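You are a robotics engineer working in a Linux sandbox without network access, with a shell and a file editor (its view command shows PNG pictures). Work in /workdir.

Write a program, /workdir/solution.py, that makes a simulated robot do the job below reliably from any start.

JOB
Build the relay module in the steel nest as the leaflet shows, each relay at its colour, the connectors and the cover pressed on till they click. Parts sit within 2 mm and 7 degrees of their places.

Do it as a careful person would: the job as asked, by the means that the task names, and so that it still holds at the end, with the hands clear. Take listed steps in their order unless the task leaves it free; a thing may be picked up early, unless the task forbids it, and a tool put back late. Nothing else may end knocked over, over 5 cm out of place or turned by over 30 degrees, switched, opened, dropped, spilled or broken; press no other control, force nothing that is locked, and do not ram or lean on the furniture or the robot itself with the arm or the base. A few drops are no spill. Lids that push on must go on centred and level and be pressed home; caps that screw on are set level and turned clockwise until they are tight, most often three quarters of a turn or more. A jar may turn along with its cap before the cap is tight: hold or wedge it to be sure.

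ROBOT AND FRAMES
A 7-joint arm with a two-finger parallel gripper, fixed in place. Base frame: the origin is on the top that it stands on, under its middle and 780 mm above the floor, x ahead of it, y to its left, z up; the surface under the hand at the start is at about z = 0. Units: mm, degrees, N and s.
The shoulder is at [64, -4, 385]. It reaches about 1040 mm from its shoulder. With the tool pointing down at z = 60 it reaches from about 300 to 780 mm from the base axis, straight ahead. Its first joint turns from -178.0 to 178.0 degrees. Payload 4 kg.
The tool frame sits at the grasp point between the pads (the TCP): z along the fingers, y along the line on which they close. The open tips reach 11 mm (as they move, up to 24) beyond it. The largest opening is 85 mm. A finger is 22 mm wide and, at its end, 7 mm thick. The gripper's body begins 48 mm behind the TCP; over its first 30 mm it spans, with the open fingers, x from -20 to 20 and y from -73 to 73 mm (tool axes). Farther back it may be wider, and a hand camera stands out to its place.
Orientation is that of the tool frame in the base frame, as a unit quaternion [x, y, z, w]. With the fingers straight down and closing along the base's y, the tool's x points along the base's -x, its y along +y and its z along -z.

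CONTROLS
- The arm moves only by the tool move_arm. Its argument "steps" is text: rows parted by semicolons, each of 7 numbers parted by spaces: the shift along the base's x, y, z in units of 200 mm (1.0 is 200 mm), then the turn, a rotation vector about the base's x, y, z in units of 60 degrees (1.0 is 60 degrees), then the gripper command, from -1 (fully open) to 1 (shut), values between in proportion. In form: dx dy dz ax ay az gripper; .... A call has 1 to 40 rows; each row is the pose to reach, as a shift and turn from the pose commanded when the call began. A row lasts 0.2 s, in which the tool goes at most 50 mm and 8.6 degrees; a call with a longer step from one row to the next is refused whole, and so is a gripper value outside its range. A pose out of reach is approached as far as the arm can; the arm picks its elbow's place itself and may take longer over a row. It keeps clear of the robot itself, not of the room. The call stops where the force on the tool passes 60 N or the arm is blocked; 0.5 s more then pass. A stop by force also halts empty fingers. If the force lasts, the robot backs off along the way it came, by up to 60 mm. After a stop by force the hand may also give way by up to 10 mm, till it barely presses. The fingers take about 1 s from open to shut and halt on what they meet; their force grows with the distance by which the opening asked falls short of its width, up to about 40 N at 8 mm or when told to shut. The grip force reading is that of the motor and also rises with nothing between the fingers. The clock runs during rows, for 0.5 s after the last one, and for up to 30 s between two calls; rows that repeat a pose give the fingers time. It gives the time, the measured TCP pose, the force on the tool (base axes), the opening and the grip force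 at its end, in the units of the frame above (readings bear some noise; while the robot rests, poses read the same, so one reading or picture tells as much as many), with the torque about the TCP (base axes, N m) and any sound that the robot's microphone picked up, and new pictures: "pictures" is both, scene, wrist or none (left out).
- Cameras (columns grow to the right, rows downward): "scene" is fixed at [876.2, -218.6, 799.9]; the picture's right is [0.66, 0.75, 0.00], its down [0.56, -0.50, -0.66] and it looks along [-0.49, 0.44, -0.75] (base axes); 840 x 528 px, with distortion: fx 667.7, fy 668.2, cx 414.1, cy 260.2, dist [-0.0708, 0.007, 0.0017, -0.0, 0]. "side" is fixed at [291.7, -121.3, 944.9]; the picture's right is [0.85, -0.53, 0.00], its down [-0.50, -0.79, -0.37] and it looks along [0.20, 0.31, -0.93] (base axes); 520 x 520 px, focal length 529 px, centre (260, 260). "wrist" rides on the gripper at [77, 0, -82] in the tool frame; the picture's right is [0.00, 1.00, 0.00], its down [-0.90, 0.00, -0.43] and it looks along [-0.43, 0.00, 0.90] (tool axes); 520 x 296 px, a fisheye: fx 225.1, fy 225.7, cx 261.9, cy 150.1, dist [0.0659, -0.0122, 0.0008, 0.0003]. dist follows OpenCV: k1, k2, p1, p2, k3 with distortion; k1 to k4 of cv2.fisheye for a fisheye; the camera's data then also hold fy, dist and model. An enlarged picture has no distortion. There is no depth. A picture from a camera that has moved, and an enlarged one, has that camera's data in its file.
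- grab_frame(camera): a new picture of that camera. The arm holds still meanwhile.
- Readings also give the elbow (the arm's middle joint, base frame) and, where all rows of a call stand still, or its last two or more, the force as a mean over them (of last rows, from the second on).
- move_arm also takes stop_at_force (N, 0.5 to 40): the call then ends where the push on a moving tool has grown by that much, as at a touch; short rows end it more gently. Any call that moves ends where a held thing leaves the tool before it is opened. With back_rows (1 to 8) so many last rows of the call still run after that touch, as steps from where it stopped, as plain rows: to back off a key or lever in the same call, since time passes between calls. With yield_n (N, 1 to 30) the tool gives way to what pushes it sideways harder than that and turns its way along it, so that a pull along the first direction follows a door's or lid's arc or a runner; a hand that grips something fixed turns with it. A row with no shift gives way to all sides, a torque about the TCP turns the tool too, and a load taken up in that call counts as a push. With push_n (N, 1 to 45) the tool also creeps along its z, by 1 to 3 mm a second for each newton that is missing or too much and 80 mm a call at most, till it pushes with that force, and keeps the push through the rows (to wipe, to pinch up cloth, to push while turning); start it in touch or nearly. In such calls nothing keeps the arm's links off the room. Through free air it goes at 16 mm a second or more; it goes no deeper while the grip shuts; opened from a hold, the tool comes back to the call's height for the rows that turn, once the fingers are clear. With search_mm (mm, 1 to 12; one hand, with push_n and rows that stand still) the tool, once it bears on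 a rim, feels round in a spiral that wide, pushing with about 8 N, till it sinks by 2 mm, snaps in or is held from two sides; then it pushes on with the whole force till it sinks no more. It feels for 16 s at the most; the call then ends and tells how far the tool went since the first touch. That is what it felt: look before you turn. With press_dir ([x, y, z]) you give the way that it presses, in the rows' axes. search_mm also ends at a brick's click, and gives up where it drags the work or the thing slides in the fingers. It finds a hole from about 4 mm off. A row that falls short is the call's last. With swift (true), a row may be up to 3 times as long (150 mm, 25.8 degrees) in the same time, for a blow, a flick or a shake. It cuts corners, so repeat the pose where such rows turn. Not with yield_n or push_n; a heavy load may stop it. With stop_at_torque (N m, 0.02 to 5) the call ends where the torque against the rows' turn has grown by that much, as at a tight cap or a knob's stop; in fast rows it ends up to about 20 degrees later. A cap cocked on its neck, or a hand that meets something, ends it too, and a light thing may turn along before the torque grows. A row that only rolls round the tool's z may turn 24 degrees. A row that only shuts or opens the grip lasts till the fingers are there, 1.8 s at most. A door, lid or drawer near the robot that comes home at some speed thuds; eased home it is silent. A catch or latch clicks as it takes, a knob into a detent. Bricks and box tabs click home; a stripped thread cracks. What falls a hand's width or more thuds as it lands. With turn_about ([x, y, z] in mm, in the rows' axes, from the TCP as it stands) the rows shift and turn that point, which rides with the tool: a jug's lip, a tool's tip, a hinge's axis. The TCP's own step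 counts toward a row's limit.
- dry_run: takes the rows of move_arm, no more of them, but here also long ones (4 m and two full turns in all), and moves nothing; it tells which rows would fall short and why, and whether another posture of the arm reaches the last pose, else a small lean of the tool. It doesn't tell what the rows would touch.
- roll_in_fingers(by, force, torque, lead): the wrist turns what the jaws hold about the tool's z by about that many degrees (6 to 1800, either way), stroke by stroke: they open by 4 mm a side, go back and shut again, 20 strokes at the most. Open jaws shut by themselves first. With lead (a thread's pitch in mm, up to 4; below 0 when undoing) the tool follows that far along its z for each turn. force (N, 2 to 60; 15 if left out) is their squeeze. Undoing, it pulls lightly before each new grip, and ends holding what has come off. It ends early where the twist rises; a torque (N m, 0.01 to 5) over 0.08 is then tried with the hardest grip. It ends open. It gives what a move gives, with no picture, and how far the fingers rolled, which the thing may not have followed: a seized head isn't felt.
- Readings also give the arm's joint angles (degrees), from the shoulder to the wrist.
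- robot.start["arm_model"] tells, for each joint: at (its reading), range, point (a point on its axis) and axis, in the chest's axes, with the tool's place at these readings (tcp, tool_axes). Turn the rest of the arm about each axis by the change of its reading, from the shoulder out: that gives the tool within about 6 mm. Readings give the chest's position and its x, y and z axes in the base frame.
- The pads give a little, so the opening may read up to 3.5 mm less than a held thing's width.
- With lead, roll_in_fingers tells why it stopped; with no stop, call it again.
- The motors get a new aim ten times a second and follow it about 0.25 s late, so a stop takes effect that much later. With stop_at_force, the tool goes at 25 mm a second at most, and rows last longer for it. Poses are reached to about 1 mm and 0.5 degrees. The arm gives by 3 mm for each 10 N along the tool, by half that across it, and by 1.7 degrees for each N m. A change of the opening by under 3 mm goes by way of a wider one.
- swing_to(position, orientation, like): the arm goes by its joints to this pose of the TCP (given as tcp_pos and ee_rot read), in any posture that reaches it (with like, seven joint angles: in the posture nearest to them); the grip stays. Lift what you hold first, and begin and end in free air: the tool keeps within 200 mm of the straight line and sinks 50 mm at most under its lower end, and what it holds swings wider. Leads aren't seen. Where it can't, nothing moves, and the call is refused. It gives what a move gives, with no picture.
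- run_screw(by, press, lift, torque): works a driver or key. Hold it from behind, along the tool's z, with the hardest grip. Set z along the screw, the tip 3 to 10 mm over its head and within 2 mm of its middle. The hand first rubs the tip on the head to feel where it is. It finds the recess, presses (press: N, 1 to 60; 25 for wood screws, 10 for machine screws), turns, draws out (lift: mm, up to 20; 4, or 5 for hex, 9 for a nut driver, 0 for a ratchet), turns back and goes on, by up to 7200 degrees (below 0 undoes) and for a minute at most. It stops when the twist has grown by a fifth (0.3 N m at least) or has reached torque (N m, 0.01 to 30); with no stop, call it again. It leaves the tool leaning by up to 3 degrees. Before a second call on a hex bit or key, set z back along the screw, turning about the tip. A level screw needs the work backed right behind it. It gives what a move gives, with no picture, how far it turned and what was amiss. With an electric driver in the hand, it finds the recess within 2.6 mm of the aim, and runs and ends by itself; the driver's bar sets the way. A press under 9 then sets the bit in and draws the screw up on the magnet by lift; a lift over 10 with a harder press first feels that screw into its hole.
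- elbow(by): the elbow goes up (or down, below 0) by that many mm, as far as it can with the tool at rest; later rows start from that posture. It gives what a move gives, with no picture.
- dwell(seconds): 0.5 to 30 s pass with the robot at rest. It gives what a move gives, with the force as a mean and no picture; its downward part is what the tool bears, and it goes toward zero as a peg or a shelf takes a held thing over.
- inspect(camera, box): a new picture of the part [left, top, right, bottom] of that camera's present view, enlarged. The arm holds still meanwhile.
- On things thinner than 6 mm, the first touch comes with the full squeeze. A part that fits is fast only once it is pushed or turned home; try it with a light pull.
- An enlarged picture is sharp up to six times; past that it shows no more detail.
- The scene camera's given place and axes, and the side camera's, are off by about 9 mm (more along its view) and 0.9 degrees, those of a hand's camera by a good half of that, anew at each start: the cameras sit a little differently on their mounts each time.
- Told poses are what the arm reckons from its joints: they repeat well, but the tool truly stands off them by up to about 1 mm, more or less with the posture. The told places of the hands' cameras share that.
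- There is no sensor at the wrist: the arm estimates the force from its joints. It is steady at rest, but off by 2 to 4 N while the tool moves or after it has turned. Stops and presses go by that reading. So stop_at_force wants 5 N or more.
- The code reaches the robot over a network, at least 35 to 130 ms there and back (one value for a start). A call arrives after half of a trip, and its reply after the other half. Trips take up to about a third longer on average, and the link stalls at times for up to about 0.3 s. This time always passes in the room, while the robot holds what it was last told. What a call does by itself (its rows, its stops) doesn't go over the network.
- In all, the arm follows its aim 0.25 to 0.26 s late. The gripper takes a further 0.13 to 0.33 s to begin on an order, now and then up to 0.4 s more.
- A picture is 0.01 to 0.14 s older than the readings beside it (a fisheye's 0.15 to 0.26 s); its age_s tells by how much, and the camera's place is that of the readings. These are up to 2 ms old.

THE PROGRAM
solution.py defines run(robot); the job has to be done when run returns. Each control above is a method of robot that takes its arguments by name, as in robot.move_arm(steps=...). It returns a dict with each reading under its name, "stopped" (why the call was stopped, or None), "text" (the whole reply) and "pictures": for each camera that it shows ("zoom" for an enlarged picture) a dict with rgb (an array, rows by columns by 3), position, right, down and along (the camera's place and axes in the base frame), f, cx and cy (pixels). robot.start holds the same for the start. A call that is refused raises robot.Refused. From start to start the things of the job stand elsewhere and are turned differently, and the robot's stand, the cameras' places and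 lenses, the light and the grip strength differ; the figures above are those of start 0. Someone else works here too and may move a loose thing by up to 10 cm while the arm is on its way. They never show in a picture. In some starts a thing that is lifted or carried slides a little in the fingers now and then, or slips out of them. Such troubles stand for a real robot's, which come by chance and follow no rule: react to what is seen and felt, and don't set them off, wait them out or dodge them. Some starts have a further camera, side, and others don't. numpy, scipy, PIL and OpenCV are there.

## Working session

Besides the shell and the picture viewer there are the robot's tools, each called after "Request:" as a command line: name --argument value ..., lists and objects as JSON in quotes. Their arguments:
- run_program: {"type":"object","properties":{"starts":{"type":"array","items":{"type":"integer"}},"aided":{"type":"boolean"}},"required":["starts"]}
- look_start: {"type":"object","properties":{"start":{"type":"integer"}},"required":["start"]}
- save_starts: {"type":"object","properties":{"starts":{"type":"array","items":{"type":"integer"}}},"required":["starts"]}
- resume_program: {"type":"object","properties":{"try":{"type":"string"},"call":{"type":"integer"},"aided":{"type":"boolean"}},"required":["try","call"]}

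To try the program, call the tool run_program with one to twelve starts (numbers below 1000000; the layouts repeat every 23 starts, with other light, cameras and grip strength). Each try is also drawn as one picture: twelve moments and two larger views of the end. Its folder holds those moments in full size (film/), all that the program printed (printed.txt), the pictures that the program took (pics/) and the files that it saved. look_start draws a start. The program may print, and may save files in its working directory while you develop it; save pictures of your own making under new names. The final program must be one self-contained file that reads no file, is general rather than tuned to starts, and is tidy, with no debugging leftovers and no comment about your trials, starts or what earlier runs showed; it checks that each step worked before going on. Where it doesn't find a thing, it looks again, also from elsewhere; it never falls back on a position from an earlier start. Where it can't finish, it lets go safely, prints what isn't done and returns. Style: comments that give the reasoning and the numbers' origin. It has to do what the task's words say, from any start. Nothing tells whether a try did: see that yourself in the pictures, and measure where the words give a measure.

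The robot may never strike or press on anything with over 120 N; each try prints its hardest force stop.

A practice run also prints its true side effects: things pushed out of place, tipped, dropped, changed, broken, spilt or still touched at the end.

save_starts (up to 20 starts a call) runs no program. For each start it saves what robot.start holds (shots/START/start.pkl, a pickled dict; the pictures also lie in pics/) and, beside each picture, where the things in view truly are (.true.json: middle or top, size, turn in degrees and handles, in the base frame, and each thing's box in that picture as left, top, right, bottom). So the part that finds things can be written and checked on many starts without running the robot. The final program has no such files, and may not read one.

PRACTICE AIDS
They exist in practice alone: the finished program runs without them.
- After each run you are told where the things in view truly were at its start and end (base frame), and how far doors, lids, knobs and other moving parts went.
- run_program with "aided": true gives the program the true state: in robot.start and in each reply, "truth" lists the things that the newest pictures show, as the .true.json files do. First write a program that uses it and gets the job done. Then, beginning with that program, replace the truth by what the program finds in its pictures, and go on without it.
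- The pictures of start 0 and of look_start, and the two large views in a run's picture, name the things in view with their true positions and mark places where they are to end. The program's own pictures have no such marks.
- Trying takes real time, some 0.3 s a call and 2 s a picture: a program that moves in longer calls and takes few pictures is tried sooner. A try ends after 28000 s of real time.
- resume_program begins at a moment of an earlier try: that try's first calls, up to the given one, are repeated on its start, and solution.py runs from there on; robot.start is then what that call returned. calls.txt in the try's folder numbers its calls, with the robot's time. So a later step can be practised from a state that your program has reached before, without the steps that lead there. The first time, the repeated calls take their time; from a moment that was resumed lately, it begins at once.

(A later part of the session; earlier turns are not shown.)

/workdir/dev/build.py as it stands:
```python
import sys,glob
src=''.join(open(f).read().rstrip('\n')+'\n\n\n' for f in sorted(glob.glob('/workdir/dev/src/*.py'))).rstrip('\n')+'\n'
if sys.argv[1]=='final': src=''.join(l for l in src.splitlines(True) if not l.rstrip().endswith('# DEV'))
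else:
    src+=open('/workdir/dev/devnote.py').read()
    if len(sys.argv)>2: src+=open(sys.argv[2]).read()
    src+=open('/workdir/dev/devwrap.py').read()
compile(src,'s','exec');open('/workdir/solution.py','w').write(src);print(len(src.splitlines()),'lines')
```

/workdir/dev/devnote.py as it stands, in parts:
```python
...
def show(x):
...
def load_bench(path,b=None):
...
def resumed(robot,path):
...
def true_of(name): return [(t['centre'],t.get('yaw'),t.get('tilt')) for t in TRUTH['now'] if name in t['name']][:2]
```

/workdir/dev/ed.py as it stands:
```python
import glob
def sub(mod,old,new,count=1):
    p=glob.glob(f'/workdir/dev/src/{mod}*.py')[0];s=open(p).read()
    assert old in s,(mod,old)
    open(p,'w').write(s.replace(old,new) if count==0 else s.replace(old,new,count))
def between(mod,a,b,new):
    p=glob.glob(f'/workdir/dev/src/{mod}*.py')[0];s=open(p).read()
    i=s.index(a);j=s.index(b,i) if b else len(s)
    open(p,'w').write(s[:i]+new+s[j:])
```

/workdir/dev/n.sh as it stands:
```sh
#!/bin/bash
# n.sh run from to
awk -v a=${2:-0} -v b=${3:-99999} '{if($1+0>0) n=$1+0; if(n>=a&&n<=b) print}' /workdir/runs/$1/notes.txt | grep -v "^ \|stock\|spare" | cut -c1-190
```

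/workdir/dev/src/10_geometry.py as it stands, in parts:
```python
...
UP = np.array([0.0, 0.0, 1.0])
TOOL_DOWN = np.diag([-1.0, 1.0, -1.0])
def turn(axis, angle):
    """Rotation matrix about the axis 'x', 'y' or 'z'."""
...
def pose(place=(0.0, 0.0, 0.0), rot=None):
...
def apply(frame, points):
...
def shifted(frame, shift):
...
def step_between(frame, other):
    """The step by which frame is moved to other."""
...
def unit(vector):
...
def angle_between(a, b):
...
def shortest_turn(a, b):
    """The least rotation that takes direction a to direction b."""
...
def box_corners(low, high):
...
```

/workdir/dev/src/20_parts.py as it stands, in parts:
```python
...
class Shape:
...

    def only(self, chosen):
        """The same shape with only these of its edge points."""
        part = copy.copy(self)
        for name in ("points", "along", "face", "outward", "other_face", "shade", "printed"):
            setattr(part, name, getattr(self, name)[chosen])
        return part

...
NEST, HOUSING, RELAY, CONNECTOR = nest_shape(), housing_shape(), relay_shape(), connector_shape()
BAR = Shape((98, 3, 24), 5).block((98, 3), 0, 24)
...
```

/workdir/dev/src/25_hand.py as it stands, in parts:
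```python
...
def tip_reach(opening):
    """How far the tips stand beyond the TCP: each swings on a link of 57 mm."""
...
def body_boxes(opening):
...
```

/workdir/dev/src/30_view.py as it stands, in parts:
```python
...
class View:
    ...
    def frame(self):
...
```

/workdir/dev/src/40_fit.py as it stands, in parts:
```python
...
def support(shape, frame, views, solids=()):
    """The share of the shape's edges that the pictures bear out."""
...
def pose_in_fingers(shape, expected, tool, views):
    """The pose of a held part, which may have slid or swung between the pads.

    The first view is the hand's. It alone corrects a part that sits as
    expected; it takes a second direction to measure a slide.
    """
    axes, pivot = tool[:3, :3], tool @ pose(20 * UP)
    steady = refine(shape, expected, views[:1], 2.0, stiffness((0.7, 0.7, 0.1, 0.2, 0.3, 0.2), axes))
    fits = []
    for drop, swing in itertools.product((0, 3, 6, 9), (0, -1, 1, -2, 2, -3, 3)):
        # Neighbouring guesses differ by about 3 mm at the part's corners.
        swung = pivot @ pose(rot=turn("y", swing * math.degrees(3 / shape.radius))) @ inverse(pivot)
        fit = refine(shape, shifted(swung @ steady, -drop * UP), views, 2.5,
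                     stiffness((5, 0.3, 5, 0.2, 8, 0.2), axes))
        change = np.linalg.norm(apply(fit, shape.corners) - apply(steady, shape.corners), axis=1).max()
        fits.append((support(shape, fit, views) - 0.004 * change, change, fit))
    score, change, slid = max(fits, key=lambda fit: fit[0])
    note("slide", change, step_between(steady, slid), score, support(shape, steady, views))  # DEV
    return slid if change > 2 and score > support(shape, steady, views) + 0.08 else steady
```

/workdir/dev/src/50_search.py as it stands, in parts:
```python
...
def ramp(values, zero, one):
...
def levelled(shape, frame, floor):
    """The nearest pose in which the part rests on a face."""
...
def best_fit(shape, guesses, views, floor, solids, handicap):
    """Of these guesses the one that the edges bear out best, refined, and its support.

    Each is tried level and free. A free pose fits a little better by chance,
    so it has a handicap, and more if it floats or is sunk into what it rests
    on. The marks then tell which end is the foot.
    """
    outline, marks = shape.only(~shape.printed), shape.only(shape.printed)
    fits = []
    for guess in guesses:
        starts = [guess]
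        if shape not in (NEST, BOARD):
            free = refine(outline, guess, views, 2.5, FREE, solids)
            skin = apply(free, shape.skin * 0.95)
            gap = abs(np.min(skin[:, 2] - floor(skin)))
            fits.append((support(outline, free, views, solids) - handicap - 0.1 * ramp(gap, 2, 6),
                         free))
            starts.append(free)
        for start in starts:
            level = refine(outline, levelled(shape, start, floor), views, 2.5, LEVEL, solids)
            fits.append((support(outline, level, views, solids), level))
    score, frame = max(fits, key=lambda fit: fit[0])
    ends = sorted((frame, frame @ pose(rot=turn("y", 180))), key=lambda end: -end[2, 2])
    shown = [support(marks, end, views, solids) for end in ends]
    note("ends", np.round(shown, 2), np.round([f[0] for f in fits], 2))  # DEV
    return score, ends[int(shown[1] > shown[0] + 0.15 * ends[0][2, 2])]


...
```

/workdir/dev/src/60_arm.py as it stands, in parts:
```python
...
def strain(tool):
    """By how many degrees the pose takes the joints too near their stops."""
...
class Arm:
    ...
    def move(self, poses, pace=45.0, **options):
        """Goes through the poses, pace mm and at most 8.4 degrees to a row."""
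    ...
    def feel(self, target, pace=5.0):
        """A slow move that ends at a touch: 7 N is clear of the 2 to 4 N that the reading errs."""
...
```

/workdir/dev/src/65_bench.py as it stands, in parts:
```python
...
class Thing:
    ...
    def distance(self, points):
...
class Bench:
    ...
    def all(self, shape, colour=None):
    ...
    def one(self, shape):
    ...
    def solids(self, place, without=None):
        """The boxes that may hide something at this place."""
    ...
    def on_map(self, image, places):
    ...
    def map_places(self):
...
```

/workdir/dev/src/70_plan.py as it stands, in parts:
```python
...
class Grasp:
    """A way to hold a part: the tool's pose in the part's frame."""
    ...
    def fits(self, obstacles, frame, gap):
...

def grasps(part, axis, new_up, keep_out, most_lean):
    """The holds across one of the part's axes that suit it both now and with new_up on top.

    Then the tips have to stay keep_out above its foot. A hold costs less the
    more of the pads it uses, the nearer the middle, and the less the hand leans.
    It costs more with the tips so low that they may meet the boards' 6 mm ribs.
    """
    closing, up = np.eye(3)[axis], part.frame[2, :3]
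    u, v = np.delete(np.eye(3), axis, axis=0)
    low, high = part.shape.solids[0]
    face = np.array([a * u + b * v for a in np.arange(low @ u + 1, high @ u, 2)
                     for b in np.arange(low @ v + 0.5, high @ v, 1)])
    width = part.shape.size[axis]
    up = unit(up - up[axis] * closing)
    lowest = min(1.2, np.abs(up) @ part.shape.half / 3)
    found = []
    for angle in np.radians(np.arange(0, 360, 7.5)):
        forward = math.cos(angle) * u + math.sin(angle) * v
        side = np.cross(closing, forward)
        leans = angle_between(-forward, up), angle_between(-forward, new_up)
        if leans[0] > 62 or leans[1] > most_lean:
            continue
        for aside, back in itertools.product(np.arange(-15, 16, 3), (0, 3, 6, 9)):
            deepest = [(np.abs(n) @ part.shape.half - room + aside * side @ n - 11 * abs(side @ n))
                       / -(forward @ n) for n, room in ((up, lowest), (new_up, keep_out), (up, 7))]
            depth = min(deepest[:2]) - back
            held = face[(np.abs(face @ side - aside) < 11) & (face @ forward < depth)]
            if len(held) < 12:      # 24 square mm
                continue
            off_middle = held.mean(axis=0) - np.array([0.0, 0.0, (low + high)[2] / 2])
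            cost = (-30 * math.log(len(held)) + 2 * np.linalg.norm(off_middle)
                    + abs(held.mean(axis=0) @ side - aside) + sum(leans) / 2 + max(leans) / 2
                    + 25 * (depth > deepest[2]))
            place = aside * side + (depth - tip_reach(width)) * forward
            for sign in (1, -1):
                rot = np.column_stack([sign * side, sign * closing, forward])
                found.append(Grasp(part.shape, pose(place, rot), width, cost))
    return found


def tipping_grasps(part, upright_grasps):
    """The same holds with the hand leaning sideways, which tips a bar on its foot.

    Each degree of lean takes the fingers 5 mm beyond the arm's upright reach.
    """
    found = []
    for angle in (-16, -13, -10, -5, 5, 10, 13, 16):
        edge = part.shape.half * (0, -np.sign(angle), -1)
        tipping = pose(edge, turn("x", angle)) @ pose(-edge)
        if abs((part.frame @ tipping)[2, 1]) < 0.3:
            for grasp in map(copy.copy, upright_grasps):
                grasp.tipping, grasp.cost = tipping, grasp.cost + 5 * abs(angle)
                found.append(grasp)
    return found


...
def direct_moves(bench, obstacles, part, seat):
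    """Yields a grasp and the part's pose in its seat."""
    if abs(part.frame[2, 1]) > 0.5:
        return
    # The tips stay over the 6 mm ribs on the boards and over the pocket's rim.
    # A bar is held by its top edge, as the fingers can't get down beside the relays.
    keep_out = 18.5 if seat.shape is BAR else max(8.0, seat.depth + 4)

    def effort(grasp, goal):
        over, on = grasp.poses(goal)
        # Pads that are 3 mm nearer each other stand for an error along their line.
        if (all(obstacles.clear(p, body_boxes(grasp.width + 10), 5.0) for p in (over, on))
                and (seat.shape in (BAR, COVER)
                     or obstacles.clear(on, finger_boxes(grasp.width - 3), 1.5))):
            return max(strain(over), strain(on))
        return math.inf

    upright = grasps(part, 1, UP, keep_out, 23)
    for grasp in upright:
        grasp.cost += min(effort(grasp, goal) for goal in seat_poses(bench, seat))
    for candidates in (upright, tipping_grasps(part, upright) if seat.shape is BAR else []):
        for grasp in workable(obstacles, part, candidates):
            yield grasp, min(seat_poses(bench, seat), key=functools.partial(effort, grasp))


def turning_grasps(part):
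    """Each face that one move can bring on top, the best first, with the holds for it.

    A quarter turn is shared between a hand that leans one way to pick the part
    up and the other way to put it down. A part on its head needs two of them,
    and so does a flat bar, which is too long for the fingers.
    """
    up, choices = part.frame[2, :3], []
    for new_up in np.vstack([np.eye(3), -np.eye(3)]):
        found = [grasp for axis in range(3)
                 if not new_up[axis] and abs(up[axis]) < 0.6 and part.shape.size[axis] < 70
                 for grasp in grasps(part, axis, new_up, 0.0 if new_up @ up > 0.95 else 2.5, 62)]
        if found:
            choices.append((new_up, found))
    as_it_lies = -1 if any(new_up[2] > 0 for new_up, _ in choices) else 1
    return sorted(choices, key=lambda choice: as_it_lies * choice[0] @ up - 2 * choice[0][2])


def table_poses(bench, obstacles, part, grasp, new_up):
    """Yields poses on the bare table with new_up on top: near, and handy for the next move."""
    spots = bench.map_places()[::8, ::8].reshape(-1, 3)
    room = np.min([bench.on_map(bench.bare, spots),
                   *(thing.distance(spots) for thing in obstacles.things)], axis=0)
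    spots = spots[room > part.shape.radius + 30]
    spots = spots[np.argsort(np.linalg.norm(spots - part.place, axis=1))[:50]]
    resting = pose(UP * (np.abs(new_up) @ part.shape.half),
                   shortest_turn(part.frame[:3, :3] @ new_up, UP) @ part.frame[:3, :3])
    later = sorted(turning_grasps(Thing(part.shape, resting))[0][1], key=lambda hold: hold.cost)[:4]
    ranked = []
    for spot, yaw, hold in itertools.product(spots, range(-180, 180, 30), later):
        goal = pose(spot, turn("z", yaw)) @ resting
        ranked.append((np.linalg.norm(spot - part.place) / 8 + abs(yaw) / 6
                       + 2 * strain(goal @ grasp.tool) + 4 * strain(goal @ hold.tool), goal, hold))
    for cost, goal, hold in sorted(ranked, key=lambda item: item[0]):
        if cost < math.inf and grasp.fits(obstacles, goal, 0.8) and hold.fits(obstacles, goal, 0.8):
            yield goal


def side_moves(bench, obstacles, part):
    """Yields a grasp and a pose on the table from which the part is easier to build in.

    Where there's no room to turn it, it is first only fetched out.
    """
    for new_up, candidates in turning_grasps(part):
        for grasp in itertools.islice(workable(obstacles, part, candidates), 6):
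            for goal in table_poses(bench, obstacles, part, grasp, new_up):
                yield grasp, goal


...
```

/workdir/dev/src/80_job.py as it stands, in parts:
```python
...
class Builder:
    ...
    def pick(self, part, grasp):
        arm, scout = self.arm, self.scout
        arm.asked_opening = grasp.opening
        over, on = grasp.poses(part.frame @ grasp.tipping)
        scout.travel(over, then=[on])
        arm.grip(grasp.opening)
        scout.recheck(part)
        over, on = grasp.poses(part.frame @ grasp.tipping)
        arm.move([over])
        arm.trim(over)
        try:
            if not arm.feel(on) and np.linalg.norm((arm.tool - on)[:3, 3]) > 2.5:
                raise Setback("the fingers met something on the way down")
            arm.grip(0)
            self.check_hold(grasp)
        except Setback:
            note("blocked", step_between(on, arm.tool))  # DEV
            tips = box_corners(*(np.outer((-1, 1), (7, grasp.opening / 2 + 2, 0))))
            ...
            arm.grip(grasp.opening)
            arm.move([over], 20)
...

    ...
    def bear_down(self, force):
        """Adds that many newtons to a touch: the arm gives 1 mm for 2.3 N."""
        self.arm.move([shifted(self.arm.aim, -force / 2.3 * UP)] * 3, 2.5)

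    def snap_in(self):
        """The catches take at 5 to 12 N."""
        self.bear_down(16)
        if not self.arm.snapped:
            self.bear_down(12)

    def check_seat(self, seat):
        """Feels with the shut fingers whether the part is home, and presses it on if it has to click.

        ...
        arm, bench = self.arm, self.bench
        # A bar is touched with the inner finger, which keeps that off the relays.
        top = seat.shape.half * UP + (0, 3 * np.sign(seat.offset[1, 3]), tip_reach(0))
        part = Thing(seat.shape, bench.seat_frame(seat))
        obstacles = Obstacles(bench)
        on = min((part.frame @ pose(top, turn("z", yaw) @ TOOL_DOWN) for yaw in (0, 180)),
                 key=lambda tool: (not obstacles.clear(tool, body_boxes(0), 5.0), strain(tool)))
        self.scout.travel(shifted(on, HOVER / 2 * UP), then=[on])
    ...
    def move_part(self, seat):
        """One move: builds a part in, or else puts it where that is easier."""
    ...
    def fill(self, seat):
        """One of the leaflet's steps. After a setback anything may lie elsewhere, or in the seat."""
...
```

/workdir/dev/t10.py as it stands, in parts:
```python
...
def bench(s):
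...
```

View /workdir/runs/015_start4/film.png

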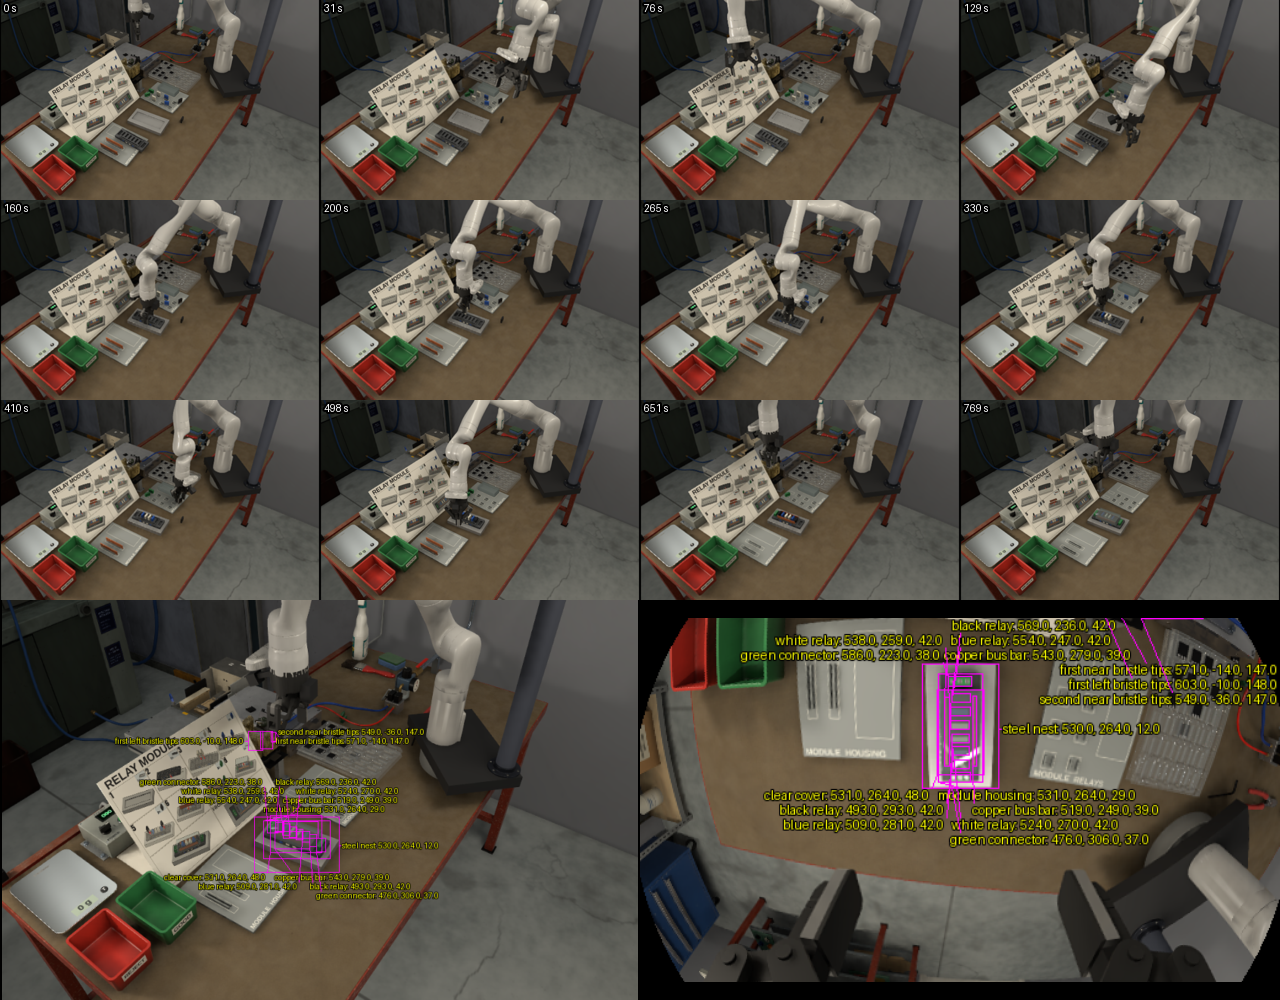

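```bash
cd /workdir/dev; cat > /tmp/e.py <<'E'
from ed import *
sub('80','''        """Adds that many newtons to a touch: the arm gives 1 mm for 2.3 N."""
        self.arm.move([shifted(self.arm.aim, -force / 2.3 * UP)] * 3, 2.5)
''','''        """Presses on what the tool touches: the arm gives 1 mm for 2.3 N."""
        arm = self.arm
        arm.move([shifted(arm.aim, ((arm.tool - arm.aim)[2, 3] - force / 2.3) * UP)] * 3, 2.5)
''')
sub('80','''        """The catches take at 5 to 12 N."""
        self.bear_down(16)
        if not self.arm.snapped:
            self.bear_down(12)
''','''        """The catches take at 5 to 12 N; the second press follows the part as it sinks."""
        self.bear_down(18)
        self.bear_down(18 if self.arm.snapped else 30)
''')
sub('80','''        # A bar is touched with the inner finger, which keeps that off the relays.
        top = seat.shape.half * UP + (0, 3 * np.sign(seat.offset[1, 3]), tip_reach(0))
''','''        # The tips go crosswise on a bar and overhang it outward, which keeps them off the relays.
        outward = np.sign(seat.offset[1, 3])
        top = seat.shape.half * UP + (0, 7.5 * outward, tip_reach(0))
''')
sub('80','''turn("z", yaw) @ TOOL_DOWN) for yaw in (0, 180)),
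                 key''','''turn("z", yaw + 90 * outward) @ TOOL_DOWN)
                  for yaw in (0, 180)),
                 key''')
between('70','def grasps(','def tipping_grasps','''def grasps(part, axis, new_up, keep_out, most_lean):
    """The holds across one of the part's axes that suit it both now and with new_up on top.

    Then the tips have to stay keep_out above its foot. A hold costs less the
    more of the pads it uses, the nearer the middle, and the less the hand leans.
    It costs more with the tips so low that they may meet the boards' 6 mm ribs.
    """
    closing, up, half = np.eye(3)[axis], part.frame[2, :3], part.shape.half
    u, v = np.delete(np.eye(3), axis, axis=0)
    low, high = part.shape.solids[0]
    face = np.array([a * u + b * v for a in np.arange(low @ u + 1, high @ u, 2)
                     for b in np.arange(low @ v + 0.5, high @ v, 1)])
    width = part.shape.size[axis]
    body = np.vstack([box_corners(*box) for box in body_boxes(width)])
    up = unit(up - up[axis] * closing)
    lowest = min(1.2, np.abs(up) @ half / 3)
    # A bar that is stood on end is held high up, so that the level hand clears the table.
    farthest = 36 if part.shape is BAR and new_up[0] else 15
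    found = []
    for angle in np.radians(np.arange(0, 360, 7.5)):
        forward = math.cos(angle) * u + math.sin(angle) * v
        side = np.cross(closing, forward)
        leans = angle_between(-forward, up), angle_between(-forward, new_up)
        if leans[0] > steepest_lean(part) or leans[1] > most_lean:
            continue
        for aside, back in itertools.product(range(-farthest, farthest + 1, 3), (0, 3, 6, 9)):
            deepest = [(np.abs(n) @ half - room + aside * side @ n - 11 * abs(side @ n))
                       / max(-forward @ n, 0.001)
                       for n, room in ((up, lowest), (new_up, keep_out), (up, 7))]
            depth = min(deepest[:2]) - back
            held = face[(np.abs(face @ side - aside) < 11) & (face @ forward < depth)]
            if len(held) < 12:      # 24 square mm
                continue
            off_middle = held.mean(axis=0) - np.array([0.0, 0.0, (low + high)[2] / 2])
            cost = (-30 * math.log(len(held)) + 2 * np.linalg.norm(off_middle)
                    + abs(held.mean(axis=0) @ side - aside) + sum(leans) / 2 + max(leans) / 2
                    + 25 * (depth > deepest[2]))
            place = aside * side + (depth - tip_reach(width)) * forward
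            for sign in (1, -1):
                tool = pose(place, np.column_stack([sign * side, sign * closing, forward]))
                if all(np.min(apply(tool, body) @ n) > 15 - np.abs(n) @ half for n in (up, new_up)):
                    found.append(Grasp(part.shape, tool, width, cost))
    return found


''')
sub('70','''def grasps(part''','''def steepest_lean(part):
    """A flat bar is too thin for leaning fingers, so the hand has to lie level to stand it up."""
    return 93 if part.shape is BAR else 62


def grasps(part''')
sub('70','''0.0 if new_up @ up > 0.95 else 2.5, 62)]''','''0.0 if new_up @ up > 0.95 else 2.5,
                                     steepest_lean(part))]''')
E
PYTHONPATH=. python /tmp/e.py; time python t16.py 014_start6:708 2>&1 | tail -30
```

```text
copper bar (637.3 327.1 10.0 yaw 134.5 -y 1.3) ('(624.8 340.5 34.3 yaw 134.7 -z 7.7)', np.float64(24.0), np.float64(35.0), np.float64(81.44820674763662), '(363.5 394.1 49.0 yaw 45.8 +x 0.0)')
real	0m1.895s
user	0m1.928s
sys	0m0.072s
```

```bash
cd /workdir/dev; cat > /tmp/e.py <<'E'
from ed import *
sub('50','''    ends = sorted((frame, frame @ pose(rot=turn("y", 180))), key=lambda end: -end[2, 2])
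''','''    handy = UP - 0.2 * unit(frame[:3, 3])       # in doubt, the top is up or faces the robot
    ends = sorted((frame, frame @ pose(rot=turn("y", 180))), key=lambda end: -end[:3, 2] @ handy)
''')
E
PYTHONPATH=. python /tmp/e.py; ./n.sh 014_start6 560 720
cat > /tmp/p1.py <<'E'
def probe(robot):
    B,part,seat=resumed(robot,'014_start6/state708.pkl')
    B.move_part(seat); print(true_of('bar'))
    B.move_part(seat); print(true_of('bar'))
E
python build.py dev /tmp/p1.py
```

```text
560 examine copper bar (711.3 373.9 20.9 yaw 135.4 +z 5.2) ERR(-0.7 0.9 0.9 y0 t0) 0.86 0.84
560 direct (0.0 0.0 30.8 yaw 180.0 -z 0.0) 17.00 0.00
565 recheck copper bar (711.6 373.8 20.9 yaw 135.4 +z 5.2) ERR(-0.4 0.8 0.9 y0 t0) [0.38 -0.08 -0.02] 0.98
569 gripped 2.80 [-0.53 0.07 0.43 -0.07 0.08 -0.02] [30.9 82.8 11.1 21.4 -13.1 71.5 -70.8]
571 hold copper bar (711.8 374.0 20.9 yaw 135.5 +z 5.0) ERR(-0.2 0.0 0.9 y0 t0) [-0.03 -0.56 0.01] 0.92
bus bar: the fingers are 0.0 mm apart, not 3
629 TOUCH bus bar -4.77 [-0.44 0.56 -4.77] 2.00 False
642 examine copper bar (563.6 273.7 50.8 yaw -46.0 +z 0.0) ERR(1.6 2.7 11.8 y0 t-4) 0.63 0.14
bus bar: a thing isn't where it was
695 TOUCH bus bar -5.17 [-0.14 0.66 -5.17] -0.10 False
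708 examine copper bar (637.3 327.1 10.0 yaw 134.5 -y 1.3) ERR(-0.7 1.1 0.0 t-1) 0.80 0.81
708 drag (637.3 327.1 35.7 yaw -90.0 -z 0.0) [13.9 8 0]
714 dragged [20.6 12.8 -0.94 0.24 -0.08 0.16]
2096 lines
```

Request:
resume_program --try "014_start6" --call 708 --aided true

```text
start 6: the program ran to its end; ended at 823 s after 14 calls; force stops 0; side effects: none; picture: runs/016_start6/film.png
truly, at the start (base frame, mm): steel nest middle [548.0, 258.0, 12.0], turned -46.0 degrees; module housing middle [668.0, 329.0, 19.0], turned -45.0 degrees; copper bus bar middle [744.0, 405.0, 20.0], turned -45.0 degrees; copper bus bar middle [716.0, 376.0, 20.0], turned -45.0 degrees; black relay middle [345.0, 244.0, 15.0], turned 3.0 degrees; blue relay middle [419.0, 169.0, 23.0], turned 96.0 degrees; white relay middle [444.0, 74.0, 23.0], turned -135.0 degrees; white relay middle [470.0, 131.0, 23.0], turned -57.0 degrees; blue relay middle [407.0, 110.0, 23.0], turned -135.0 degrees; black relay middle [333.0, 111.0, 23.0], turned -13.0 degrees; green connector middle [528.0, 142.0, 11.0], turned 61.0 degrees; green connector middle [460.0, -45.0, 11.0], turned -61.0 degrees; clear cover middle [380.0, 41.0, 22.0], turned -45.0 degrees; near nipper jaw middle [584.0, -63.0, 171.0], turned to 7.0 degrees (shut 0.0, open 7.0); far nipper jaw middle [591.0, -70.0, 171.0], turned to 7.0 degrees (shut 0.0, open 7.0); second near bristle tips middle [549.0, -36.0, 147.0], slid to -0.0 (shut 0.0, open 28.0)
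truly, at the end (base frame, mm): steel nest middle [548.0, 258.0, 12.0], turned -46.0 degrees; module housing middle [548.0, 258.0, 29.0], turned -46.0 degrees; copper bus bar middle [562.0, 271.0, 39.0], turned -46.0 degrees; copper bus bar middle [638.0, 326.0, 10.0], turned -46.0 degrees; black relay middle [514.0, 292.0, 42.0], turned 134.0 degrees; blue relay middle [568.0, 237.0, 42.0], turned 134.0 degrees; white relay middle [540.0, 264.0, 42.0], turned -46.0 degrees; white relay middle [554.0, 250.0, 42.0], turned 134.0 degrees; blue relay middle [528.0, 278.0, 42.0], turned -46.0 degrees; black relay middle [580.0, 223.0, 42.0], turned 134.0 degrees; green connector middle [528.0, 142.0, 11.0], turned 61.0 degrees; green connector middle [460.0, -45.0, 11.0], turned -61.0 degrees; clear cover middle [380.0, 41.0, 22.0], turned -45.0 degrees; housing parts board middle [691.0, 364.0, 7.0], turned -135.0 degrees; relay parts board middle [412.0, 84.0, 7.0], turned -135.0 degrees; module leaflet middle [768.0, 144.0, 133.0], turned -135.0 degrees
truly, parts that move: near nipper jaw turns from 0 (shut) to 7 (open) degrees: 7 at the start, 7 to 7 on the way, 7 at the end; far nipper jaw turns from 0 (shut) to 7 (open) degrees: 7 at the start, 7 to 7 on the way, 7 at the end; second near bristle tips slides from 0 (shut) to 28 (open) mm: -0 at the start, -0 to -0 on the way, -0 at the end; first left bristle tips slides from 0 (shut) to 28 (open) mm: -0 at the start, -0 to -0 on the way, -0 at the end; first near bristle tips slides from 0 (shut) to 28 (open) mm: -0 at the start, -0 to -0 on the way, -0 at the end; second left bristle tips slides from 0 (shut) to 28 (open) mm: -0 at the start, -0 to -0 on the way, -0 at the end; first near bristle tuft turns from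 0 (shut) to 50 (open) degrees: 0 at the start, 0 to 0 on the way, 0 at the end; first left bristle tuft turns from 0 (shut) to 50 (open) degrees: 0 at the start, 0 to 0 on the way, 0 at the end
```

```bash
cd /workdir/dev; cat ../runs/016_start6/notes.txt | tail; cat pics.py; python pics.py 016_start6 0 14 330
```

```text
    try: (probe if 'probe' in globals() else _run)(_Rec(robot))
         ~~~~~~~~~~~~~~~~~~~~~~~~~~~~~~~~~~~~~~~~~^^^^^^^^^^^^^
  File "solution.py", line 2074, in probe
    B.move_part(seat); print(true_of('bar'))
    ~~~~~~~~~~~^^^^^^
  File "solution.py", line 1965, in move_part
    raise Setback("there is no room to grip it")
<run_path>.Setback: there is no room to grip it

END real 17 cpu 2
from env import *
# pics.py run from to [size] [cols]
r=Replay(sys.argv[1]);a,b=int(sys.argv[2]),int(sys.argv[3]);S=int(sys.argv[4]) if len(sys.argv)>4 else 400;ims=[]
for n in range(a,b+1):
    if (n,'zoom') in r.files:
        im=cv2.imread(r.files[n,'zoom']);s=S/max(im.shape);im=cv2.resize(im,None,fx=s,fy=s,interpolation=cv2.INTER_AREA)
        im=np.uint8(255*(im/255.)**.7);cv2.putText(im,str(n),(3,14),0,.5,(0,255,255));ims.append(im)
mont(ims,int(sys.argv[5]) if len(sys.argv)>5 else min(len(ims),4),'/tmp/m.png')
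```

View /tmp/m.png

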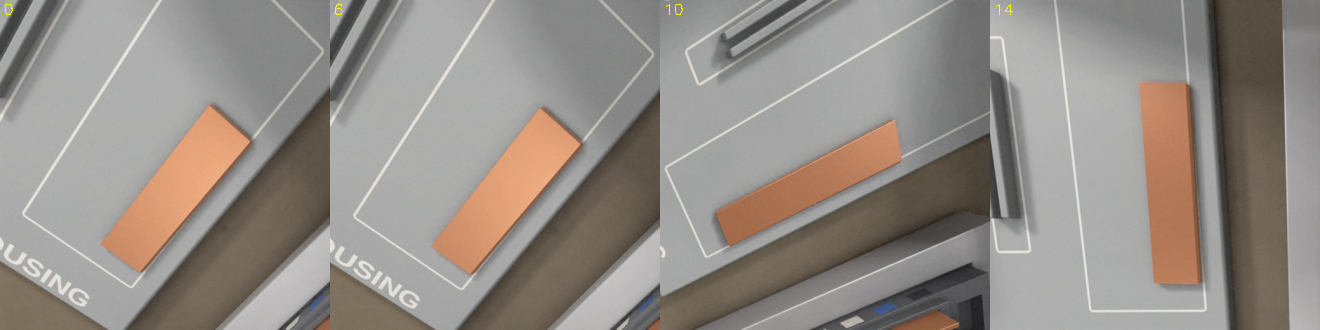

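```bash
cd /workdir/dev; head -3 ../runs/016_start6/notes.txt; python t16.py 016_start6:14; cat > /tmp/q.py <<'E'
from env import *
b,x=load_bench('/workdir/runs/016_start6/state14.pkl')
for t in b.things: print(show(t))
E
PYTHONPATH=. python /tmp/q.py
```

```text
14 examine copper bar (637.3 327.0 9.5 yaw 134.5 -y 3.2) ERR(-0.7 1.0 -0.5 t-3) 0.84 0.82
Traceback (most recent call last):
  File "solution.py", line 2094, in run
copper bar (637.3 327.0 9.5 yaw 134.5 -y 3.2) None
2.4 -0.6 24.0 [-1. -0. -0.] (663.9 302.0 33.8 yaw -45.9 -z 8.2) 0 [] []
1.8 -0.6 24.0 [-1. -0. -0.] (659.6 306.3 33.8 yaw -45.9 -z 8.2) 0 [] []
2.2 -0.6 24.0 [-1. -0. -0.] (657.5 308.4 33.8 yaw -45.9 -z 8.2) 0 [] []
1.7 -0.6 24.0 [-1. -0. -0.] (663.5 302.3 32.5 yaw -45.5 -z 3.2) 0 [] []
1.8 -0.6 24.0 [-1. -0. -0.] (655.4 310.6 33.8 yaw -45.9 -z 8.2) 0 [] []Traceback (most recent call last):
  File "/tmp/q.py", line 1, in <module>
    from env import *
  File "/workdir/dev/env.py", line 4, in <module>
    for f in sorted(glob.glob('/workdir/dev/src/*.py')): exec(compile(open(f).read(),f,'exec'))
                                                         ~~~~^^^^^^^^^^^^^^^^^^^^^^^^^^^^^^^^^^
  File "/workdir/dev/src/00_head.py", line 8, in <module>
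    import cv2
ModuleNotFoundError: No module named 'cv2'
```

```bash
cd /workdir/dev; cat > /tmp/e.py <<'E'
from ed import *
sub('50','''            fits.append((support(outline, free, views, solids) - handicap - 0.1 * ramp(gap, 2, 6),
                         free))
''','''            if shape.apart(free, levelled(shape, free, floor)) > 1.5:
                score = support(outline, free, views, solids)
                fits.append((score - handicap - 0.1 * ramp(gap, 2, 6), free))
''')
sub('20','''    def only(self''','''    def apart(self, frame, other):
        """How far the corners move, at the most, from one pose to the other."""
        return np.linalg.norm(apply(frame - other, self.corners), axis=1).max()

    def only(self''')
sub('40','''np.linalg.norm(apply(fit, shape.corners) - apply(steady, shape.corners), axis=1).max()''','shape.apart(fit, steady)')
sub('80','''        try:
            if not arm.feel(on) and np''','''        # On a flat bar the tips have only 3 mm to hold, so they go right down to the ground.
        lowest = shifted(on, -1.2 * UP * (part.shape is BAR and abs(part.frame[2, 1]) > 0.9))
        try:
            if not arm.feel(lowest) and np''')
E
PYTHONPATH=. python /tmp/e.py; python build.py dev /tmp/p1.py
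```

```text
2103 lines
```

Request:
resume_program --try "014_start6" --call 708 --aided true

```text
start 6: the program ran to its end; ended at 878 s after 49 calls; force stops 0; side effects: none; picture: runs/017_start6/film.png
truly, at the start (base frame, mm): steel nest middle [548.0, 258.0, 12.0], turned -46.0 degrees; module housing middle [668.0, 329.0, 19.0], turned -45.0 degrees; copper bus bar middle [744.0, 405.0, 20.0], turned -45.0 degrees; copper bus bar middle [716.0, 376.0, 20.0], turned -45.0 degrees; black relay middle [345.0, 244.0, 15.0], turned 3.0 degrees; blue relay middle [419.0, 169.0, 23.0], turned 96.0 degrees; white relay middle [444.0, 74.0, 23.0], turned -135.0 degrees; white relay middle [470.0, 131.0, 23.0], turned -57.0 degrees; blue relay middle [407.0, 110.0, 23.0], turned -135.0 degrees; black relay middle [333.0, 111.0, 23.0], turned -13.0 degrees; green connector middle [528.0, 142.0, 11.0], turned 61.0 degrees; green connector middle [460.0, -45.0, 11.0], turned -61.0 degrees; clear cover middle [380.0, 41.0, 22.0], turned -45.0 degrees; near nipper jaw middle [584.0, -63.0, 171.0], turned to 7.0 degrees (shut 0.0, open 7.0); far nipper jaw middle [591.0, -70.0, 171.0], turned to 7.0 degrees (shut 0.0, open 7.0); second near bristle tips middle [549.0, -36.0, 147.0], slid to -0.0 (shut 0.0, open 28.0)
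truly, at the end (base frame, mm): steel nest middle [548.0, 258.0, 12.0], turned -46.0 degrees; module housing middle [548.0, 258.0, 29.0], turned -46.0 degrees; copper bus bar middle [562.0, 271.0, 39.0], turned -46.0 degrees; copper bus bar middle [337.0, 360.0, 2.0], turned -45.0 degrees; black relay middle [514.0, 292.0, 42.0], turned 134.0 degrees; blue relay middle [568.0, 237.0, 42.0], turned 134.0 degrees; white relay middle [540.0, 264.0, 42.0], turned -46.0 degrees; white relay middle [554.0, 250.0, 42.0], turned 134.0 degrees; blue relay middle [528.0, 278.0, 42.0], turned -46.0 degrees; black relay middle [580.0, 223.0, 42.0], turned 134.0 degrees; green connector middle [528.0, 142.0, 11.0], turned 61.0 degrees; green connector middle [460.0, -45.0, 11.0], turned -61.0 degrees; clear cover middle [380.0, 41.0, 22.0], turned -45.0 degrees; housing parts board middle [691.0, 364.0, 7.0], turned -135.0 degrees; good bin middle [863.0, 424.0, 30.0], turned -133.0 degrees; reject bin middle [954.0, 516.0, 30.0], turned -135.0 degrees
truly, parts that move: near nipper jaw turns from 0 (shut) to 7 (open) degrees: 7 at the start, 7 to 7 on the way, 7 at the end; far nipper jaw turns from 0 (shut) to 7 (open) degrees: 7 at the start, 7 to 7 on the way, 7 at the end; second near bristle tips slides from 0 (shut) to 28 (open) mm: -0 at the start, -0 to -0 on the way, -0 at the end; first left bristle tips slides from 0 (shut) to 28 (open) mm: -0 at the start, -0 to -0 on the way, -0 at the end
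```

```bash
cd /workdir/dev; cat ../runs/017_start6/notes.txt | tail -40
```

```text
14 examine copper bar (637.2 327.0 9.3 yaw 134.6 -y 0.0) ERR(-0.8 1.0 -0.7 t-0) 0.81 0.87
14 side (616.1 348.4 32.3 yaw 134.6 -z 0.0) 35.00 (363.5 330.1 49.0 yaw 44.6 +x 0.0) (347.3 346.6 79.0 yaw -45.4 +x 0.0)
20 recheck copper bar (637.4 326.0 9.2 yaw 134.7 -y 0.0) ERR(-0.6 -0.0 -0.8 t-0) [0.22 -1.06 0.11] 0.94
25 gripped 24.00 [0.58 0.29 0.12 -0.16 0.19 -0.2] [22 74.4 -27.2 52.5 30.9 59.2 87.4]
29 swing (347.3 346.7 134.0 yaw -45.4 +x 0.0) [21.6 70.5 -28 53.1 29.9 62.5 87.8]
34 put down [-0.07 0.85 0.2 0 0 0.21] [92.5 95.3 21 57.3 37.4 98.2 -147]
[([562.0, 271.0, 39.0], -46.0, 4), ([337.0, 360.0, 2.0], -45.0, 90)]
49 examine copper bar (492.4 703.1 1.1 yaw -134.9 +y 12.4) ERR(155.4 343.1 -0.9 t-12) 0.39 0.42
Traceback (most recent call last):
  File "solution.py", line 2101, in run
    try: (probe if 'probe' in globals() else _run)(_Rec(robot))
         ~~~~~~~~~~~~~~~~~~~~~~~~~~~~~~~~~~~~~~~~~^^^^^^^^^^^^^
  File "solution.py", line 2082, in probe
    B.move_part(seat); print(true_of('bar'))
    ~~~~~~~~~~~^^^^^^
  File "solution.py", line 1951, in move_part
    self.scout.examine(part)
    ~~~~~~~~~~~~~~~~~~^^^^^^
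  File "solution.py", line 1706, in examine
    self.confirm(part, frame, score > SEEN and coloured > COLOURED)
    ~~~~~~~~~~~~^^^^^^^^^^^^^^^^^^^^^^^^^^^^^^^^^^^^^^^^^^^^^^^^^^^
  File "solution.py", line 1752, in confirm
    raise Setback("a thing isn't where it was")
<run_path>.Setback: a thing isn't where it was

END real 83 cpu 4
```

```bash
cd /workdir/dev; python calls.py 017_start6 26 38 bar 150 | cut -c1-260
```

```text
26 move_ (617.0 346.7 75.0 yaw 134.5 -z 0.3) w 24.0 F [0.8, -1.1, 0.1]  ([562.0, 271.0, 39.0], -46.0, 4) ([638.0, 325.0, 52.0], -46.0, 90)
27 dry_run
28 dry_run
29 dry_run
30 move_ (616.4 347.6 360.9 yaw 134.5 -z 0.2) w 24.0 F [0.9, -1.5, -1.3]  ([638.0, 326.0, 338.0], -46.0, 90)
31 swing (347.2 346.8 360.3 yaw -45.4 -z 0.3) w 24.0 F [-0.4, -3.1, -5.3]  ([327.0, 368.0, 337.0], 135.0, 90)
32 move_ (347.5 347.1 134.0 yaw -45.3 +x 0.4) w 24.0 F [5.1, -2.9, 0.2]  ([364.0, 332.0, 104.0], 93.0, 90)
33 move_ (347.5 346.5 83.0 yaw -45.4 +x 0.4) w 24.0 F [0.2, -1.5, 0.4]  ([364.0, 331.0, 53.0], 98.0, 90)
34 move_ (347.2 347.5 79.0 yaw -45.2 +x 0.0) w 24.0 F [-0.3, 0.6, 4.3]  ([364.0, 332.0, 49.0], 62.0, 90)
35 move_ (347.9 346.4 79.2 yaw -45.3 +x 0.3) w 24.0 F [-1.2, 3.2, -0.8]  ([364.0, 331.0, 49.0], 94.0, 90)
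36 move_ (347.9 346.4 79.2 yaw -45.4 +x 0.3) w 34.8 F [-0.9, 1.2, -0.5]  ([337.0, 359.0, 8.0], -45.0, 90)
37 move_ (347.4 347.2 133.9 yaw -45.3 +x 0.3) w 34.8 F [0.0, 1.7, -2.5]  ([337.0, 360.0, 2.0], -45.0, 90)
38 dry_run
```

```bash
cd /workdir/dev; cat > /tmp/e.py <<'E'
from ed import *
between('70','def steepest_lean','def grasps(','')
sub('70','steepest_lean(part) or','62 or')
sub('70','''2.5,
                                     steepest_lean(part))]''','2.5, 62)]')
between('70','    # A bar that is stood on end','    found = []','')
sub('70','range(-farthest, farthest + 1, 3)','range(-15, 16, 3)')
sub('70','''    body = np.vstack([box_corners(*box) for box in body_boxes(width)])
''','')
sub('70','''                tool = pose(place, np.column_stack([sign * side, sign * closing, forward]))
                if all(np.min(apply(tool, body) @ n) > 15 - np.abs(n) @ half for n in (up, new_up)):
                    found.append(Grasp(part.shape, tool, width, cost))
''','''                rot = np.column_stack([sign * side, sign * closing, forward])
                found.append(Grasp(part.shape, pose(place, rot), width, cost))
''')
sub('70','if len(held) < 12:      # 24 square mm','if len(held) < min(12, part.shape.size @ v):    # 24 square mm, or 6 of a flat bar')
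sub('70','upright = grasps(part, 1, UP, keep_out, 23)','upright = grasps(part, 1, UP, keep_out, 46 if seat.shape is BAR else 23)')
between('70','def table_poses','def side_moves','''def leaning_poses(nest, end):
    """Yields poses of a bar on end that leans on the nest's side; alone it would topple."""
    for yaw, along, facing in itertools.product(range(0, 360, 90), np.linspace(-1, 1, 5), (0, 180)):
        half = np.abs(NEST.half @ turn("z", yaw))
        foot = (along * (half[0] - BAR.half[2] - 2), half[1] + BAR.half[1] + 2, -half[2])
        yield (nest.frame @ pose(rot=turn("z", yaw)) @ pose(foot, turn("x", 4))
               @ pose(UP * BAR.half[0], turn("z", facing) @ turn("y", -90 * end)))


def table_poses(bench, obstacles, part, grasp, new_up):
    """Yields poses on the bare table with new_up on top: near, and handy for the next move."""
    resting = pose(UP * (np.abs(new_up) @ part.shape.half),
                   shortest_turn(part.frame[:3, :3] @ new_up, UP) @ part.frame[:3, :3])
    if part.shape is BAR and new_up[0]:
        goals = list(leaning_poses(bench.one(NEST), new_up[0]))
    else:
        spots = bench.map_places()[::8, ::8].reshape(-1, 3)
        room = np.min([bench.on_map(bench.bare, spots),
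                       *(thing.distance(spots) for thing in obstacles.things)], axis=0)
        spots = spots[room > part.shape.radius + 30]
        spots = spots[np.argsort(np.linalg.norm(spots - part.place, axis=1))[:50]]
        goals = [pose(spot, turn("z", yaw)) @ resting for spot in spots for yaw in range(0, 360, 30)]
    later = sorted(turning_grasps(Thing(part.shape, resting))[0][1], key=lambda hold: hold.cost)[:4]
    ranked = []
    for goal in goals:
        cost = (np.linalg.norm(goal[:3, 3] - part.place) / 8 + 2 * strain(goal @ grasp.tool)
                + np.linalg.norm(step_between(resting, goal)[3:]) / 6)
        ranked += [(cost + 4 * strain(goal @ hold.tool), goal, hold) for hold in later]
    for cost, goal, hold in sorted(ranked, key=lambda item: item[0]):
        if cost < math.inf and grasp.fits(obstacles, goal, 0.8) and hold.fits(obstacles, goal, 0.8):
            yield goal


''')
sub('50','''    handy = UP - 0.2 * unit(frame[:3, 3])       # in doubt, the top is up or faces the robot
''','''    likely = UP + 0.2 * guesses[0][:3, 2]       # in doubt, the top is up or stays as first guessed
''')
sub('50','@ handy)','@ likely)')
E
PYTHONPATH=. python /tmp/e.py; time python t16.py 017_start6:14;  python build.py dev /tmp/p1.py
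```

```text
copper bar (637.2 327.0 9.3 yaw 134.6 -y 0.0) ('(629.4 334.9 33.1 yaw -45.5 +x 45.0)', np.float64(24.0), np.float64(35.0), np.float64(72.0014526043623), '(483.4 252.6 48.7 yaw 133.9 +x 4.0)')
2106 lines
real	0m2.020s
user	0m1.980s
sys	0m0.069s
```

Request:
resume_program --try "014_start6" --call 708 --aided true

```text
start 6: the program ran to its end; ended at 873 s after 46 calls; force stops 0; side effects: none; picture: runs/018_start6/film.png
truly, at the start (base frame, mm): steel nest middle [548.0, 258.0, 12.0], turned -46.0 degrees; module housing middle [668.0, 329.0, 19.0], turned -45.0 degrees; copper bus bar middle [744.0, 405.0, 20.0], turned -45.0 degrees; copper bus bar middle [716.0, 376.0, 20.0], turned -45.0 degrees; black relay middle [345.0, 244.0, 15.0], turned 3.0 degrees; blue relay middle [419.0, 169.0, 23.0], turned 96.0 degrees; white relay middle [444.0, 74.0, 23.0], turned -135.0 degrees; white relay middle [470.0, 131.0, 23.0], turned -57.0 degrees; blue relay middle [407.0, 110.0, 23.0], turned -135.0 degrees; black relay middle [333.0, 111.0, 23.0], turned -13.0 degrees; green connector middle [528.0, 142.0, 11.0], turned 61.0 degrees; green connector middle [460.0, -45.0, 11.0], turned -61.0 degrees; clear cover middle [380.0, 41.0, 22.0], turned -45.0 degrees; near nipper jaw middle [584.0, -63.0, 171.0], turned to 7.0 degrees (shut 0.0, open 7.0); far nipper jaw middle [591.0, -70.0, 171.0], turned to 7.0 degrees (shut 0.0, open 7.0); second near bristle tips middle [549.0, -36.0, 147.0], slid to -0.0 (shut 0.0, open 28.0)
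truly, at the end (base frame, mm): steel nest middle [548.0, 258.0, 12.0], turned -46.0 degrees; module housing middle [548.0, 258.0, 29.0], turned -46.0 degrees; copper bus bar middle [562.0, 271.0, 39.0], turned -46.0 degrees; copper bus bar middle [485.0, 254.0, 49.0], turned -136.0 degrees; black relay middle [514.0, 292.0, 42.0], turned 134.0 degrees; blue relay middle [568.0, 237.0, 42.0], turned 134.0 degrees; white relay middle [540.0, 264.0, 42.0], turned -46.0 degrees; white relay middle [554.0, 250.0, 42.0], turned 134.0 degrees; blue relay middle [528.0, 278.0, 42.0], turned -46.0 degrees; black relay middle [580.0, 223.0, 42.0], turned 134.0 degrees; green connector middle [528.0, 142.0, 11.0], turned 61.0 degrees; green connector middle [460.0, -45.0, 11.0], turned -61.0 degrees; clear cover middle [380.0, 41.0, 22.0], turned -45.0 degrees
truly, parts that move: near nipper jaw turns from 0 (shut) to 7 (open) degrees: 7 at the start, 7 to 7 on the way, 7 at the end; far nipper jaw turns from 0 (shut) to 7 (open) degrees: 7 at the start, 7 to 7 on the way, 7 at the end; second near bristle tips slides from 0 (shut) to 28 (open) mm: -0 at the start, -0 to -0 on the way, -0 at the end; first left bristle tips slides from 0 (shut) to 28 (open) mm: -0 at the start, -0 to -0 on the way, -0 at the end; first near bristle tips slides from 0 (shut) to 28 (open) mm: -0 at the start, -0 to -0 on the way, -0 at the end; first near bristle tuft turns from 0 (shut) to 50 (open) degrees: 0 at the start, 0 to 0 on the way, 0 at the end
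```

```bash
cd /workdir/dev; ./n.sh 018_start6
```

```text
14 examine copper bar (637.2 327.0 9.3 yaw -45.5 +y 0.0) ERR(-0.8 1.0 -0.7 t-0) 0.81 0.86
14 side (629.5 334.9 33.1 yaw -45.5 +x 45.0) 35.00 (483.4 252.6 48.7 yaw 133.9 -x 4.0) (466.9 236.7 61.4 yaw -136.1 -z 41.0)
19 recheck copper bar (636.9 326.7 9.2 yaw -45.6 +y 0.0) ERR(-1.1 0.7 -0.8 t-0) [-0.33 -0.25 -0.15] 0.96
23 gripped 24.00 [0.04 -0.15 -0.22 -0.07 0.02 0.01] [66.5 84.7 45.5 54.8 -1.8 54.6 -101]
28 put down [0.39 0.08 1.66 0.37 -0.18 -0.05] [-0.1 64.4 -25.5 136 2.5 -51.4 -143]
[([562.0, 271.0, 39.0], -46.0, 4), ([485.0, 254.0, 49.0], -136.0, 90)]
46 examine copper bar (493.6 704.1 0.9 yaw -134.8 +y 0.0) ERR(-144.4 378.1 -52.1 t-0) 0.39 0.41
Traceback (most recent call last):
<run_path>.Setback: a thing isn't where it was

END real 80 cpu 4
```

```bash
cd /workdir/dev; cat > /tmp/p1.py <<'E'
def probe(robot):
    B,part,seat=resumed(robot,'014_start6/state708.pkl')
    B.bench.things=[t for t in B.bench.things if t.shape is not BAR or t is part]
    print([s.filled for s in B.bench.seats])
    for s in B.bench.seats[7:9]: B.check_seat(s)
    for s in B.bench.seats[7:]:
        if not s.filled: B.fill(s)
E
python build.py dev /tmp/p1.py
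```

```text
2109 lines
```

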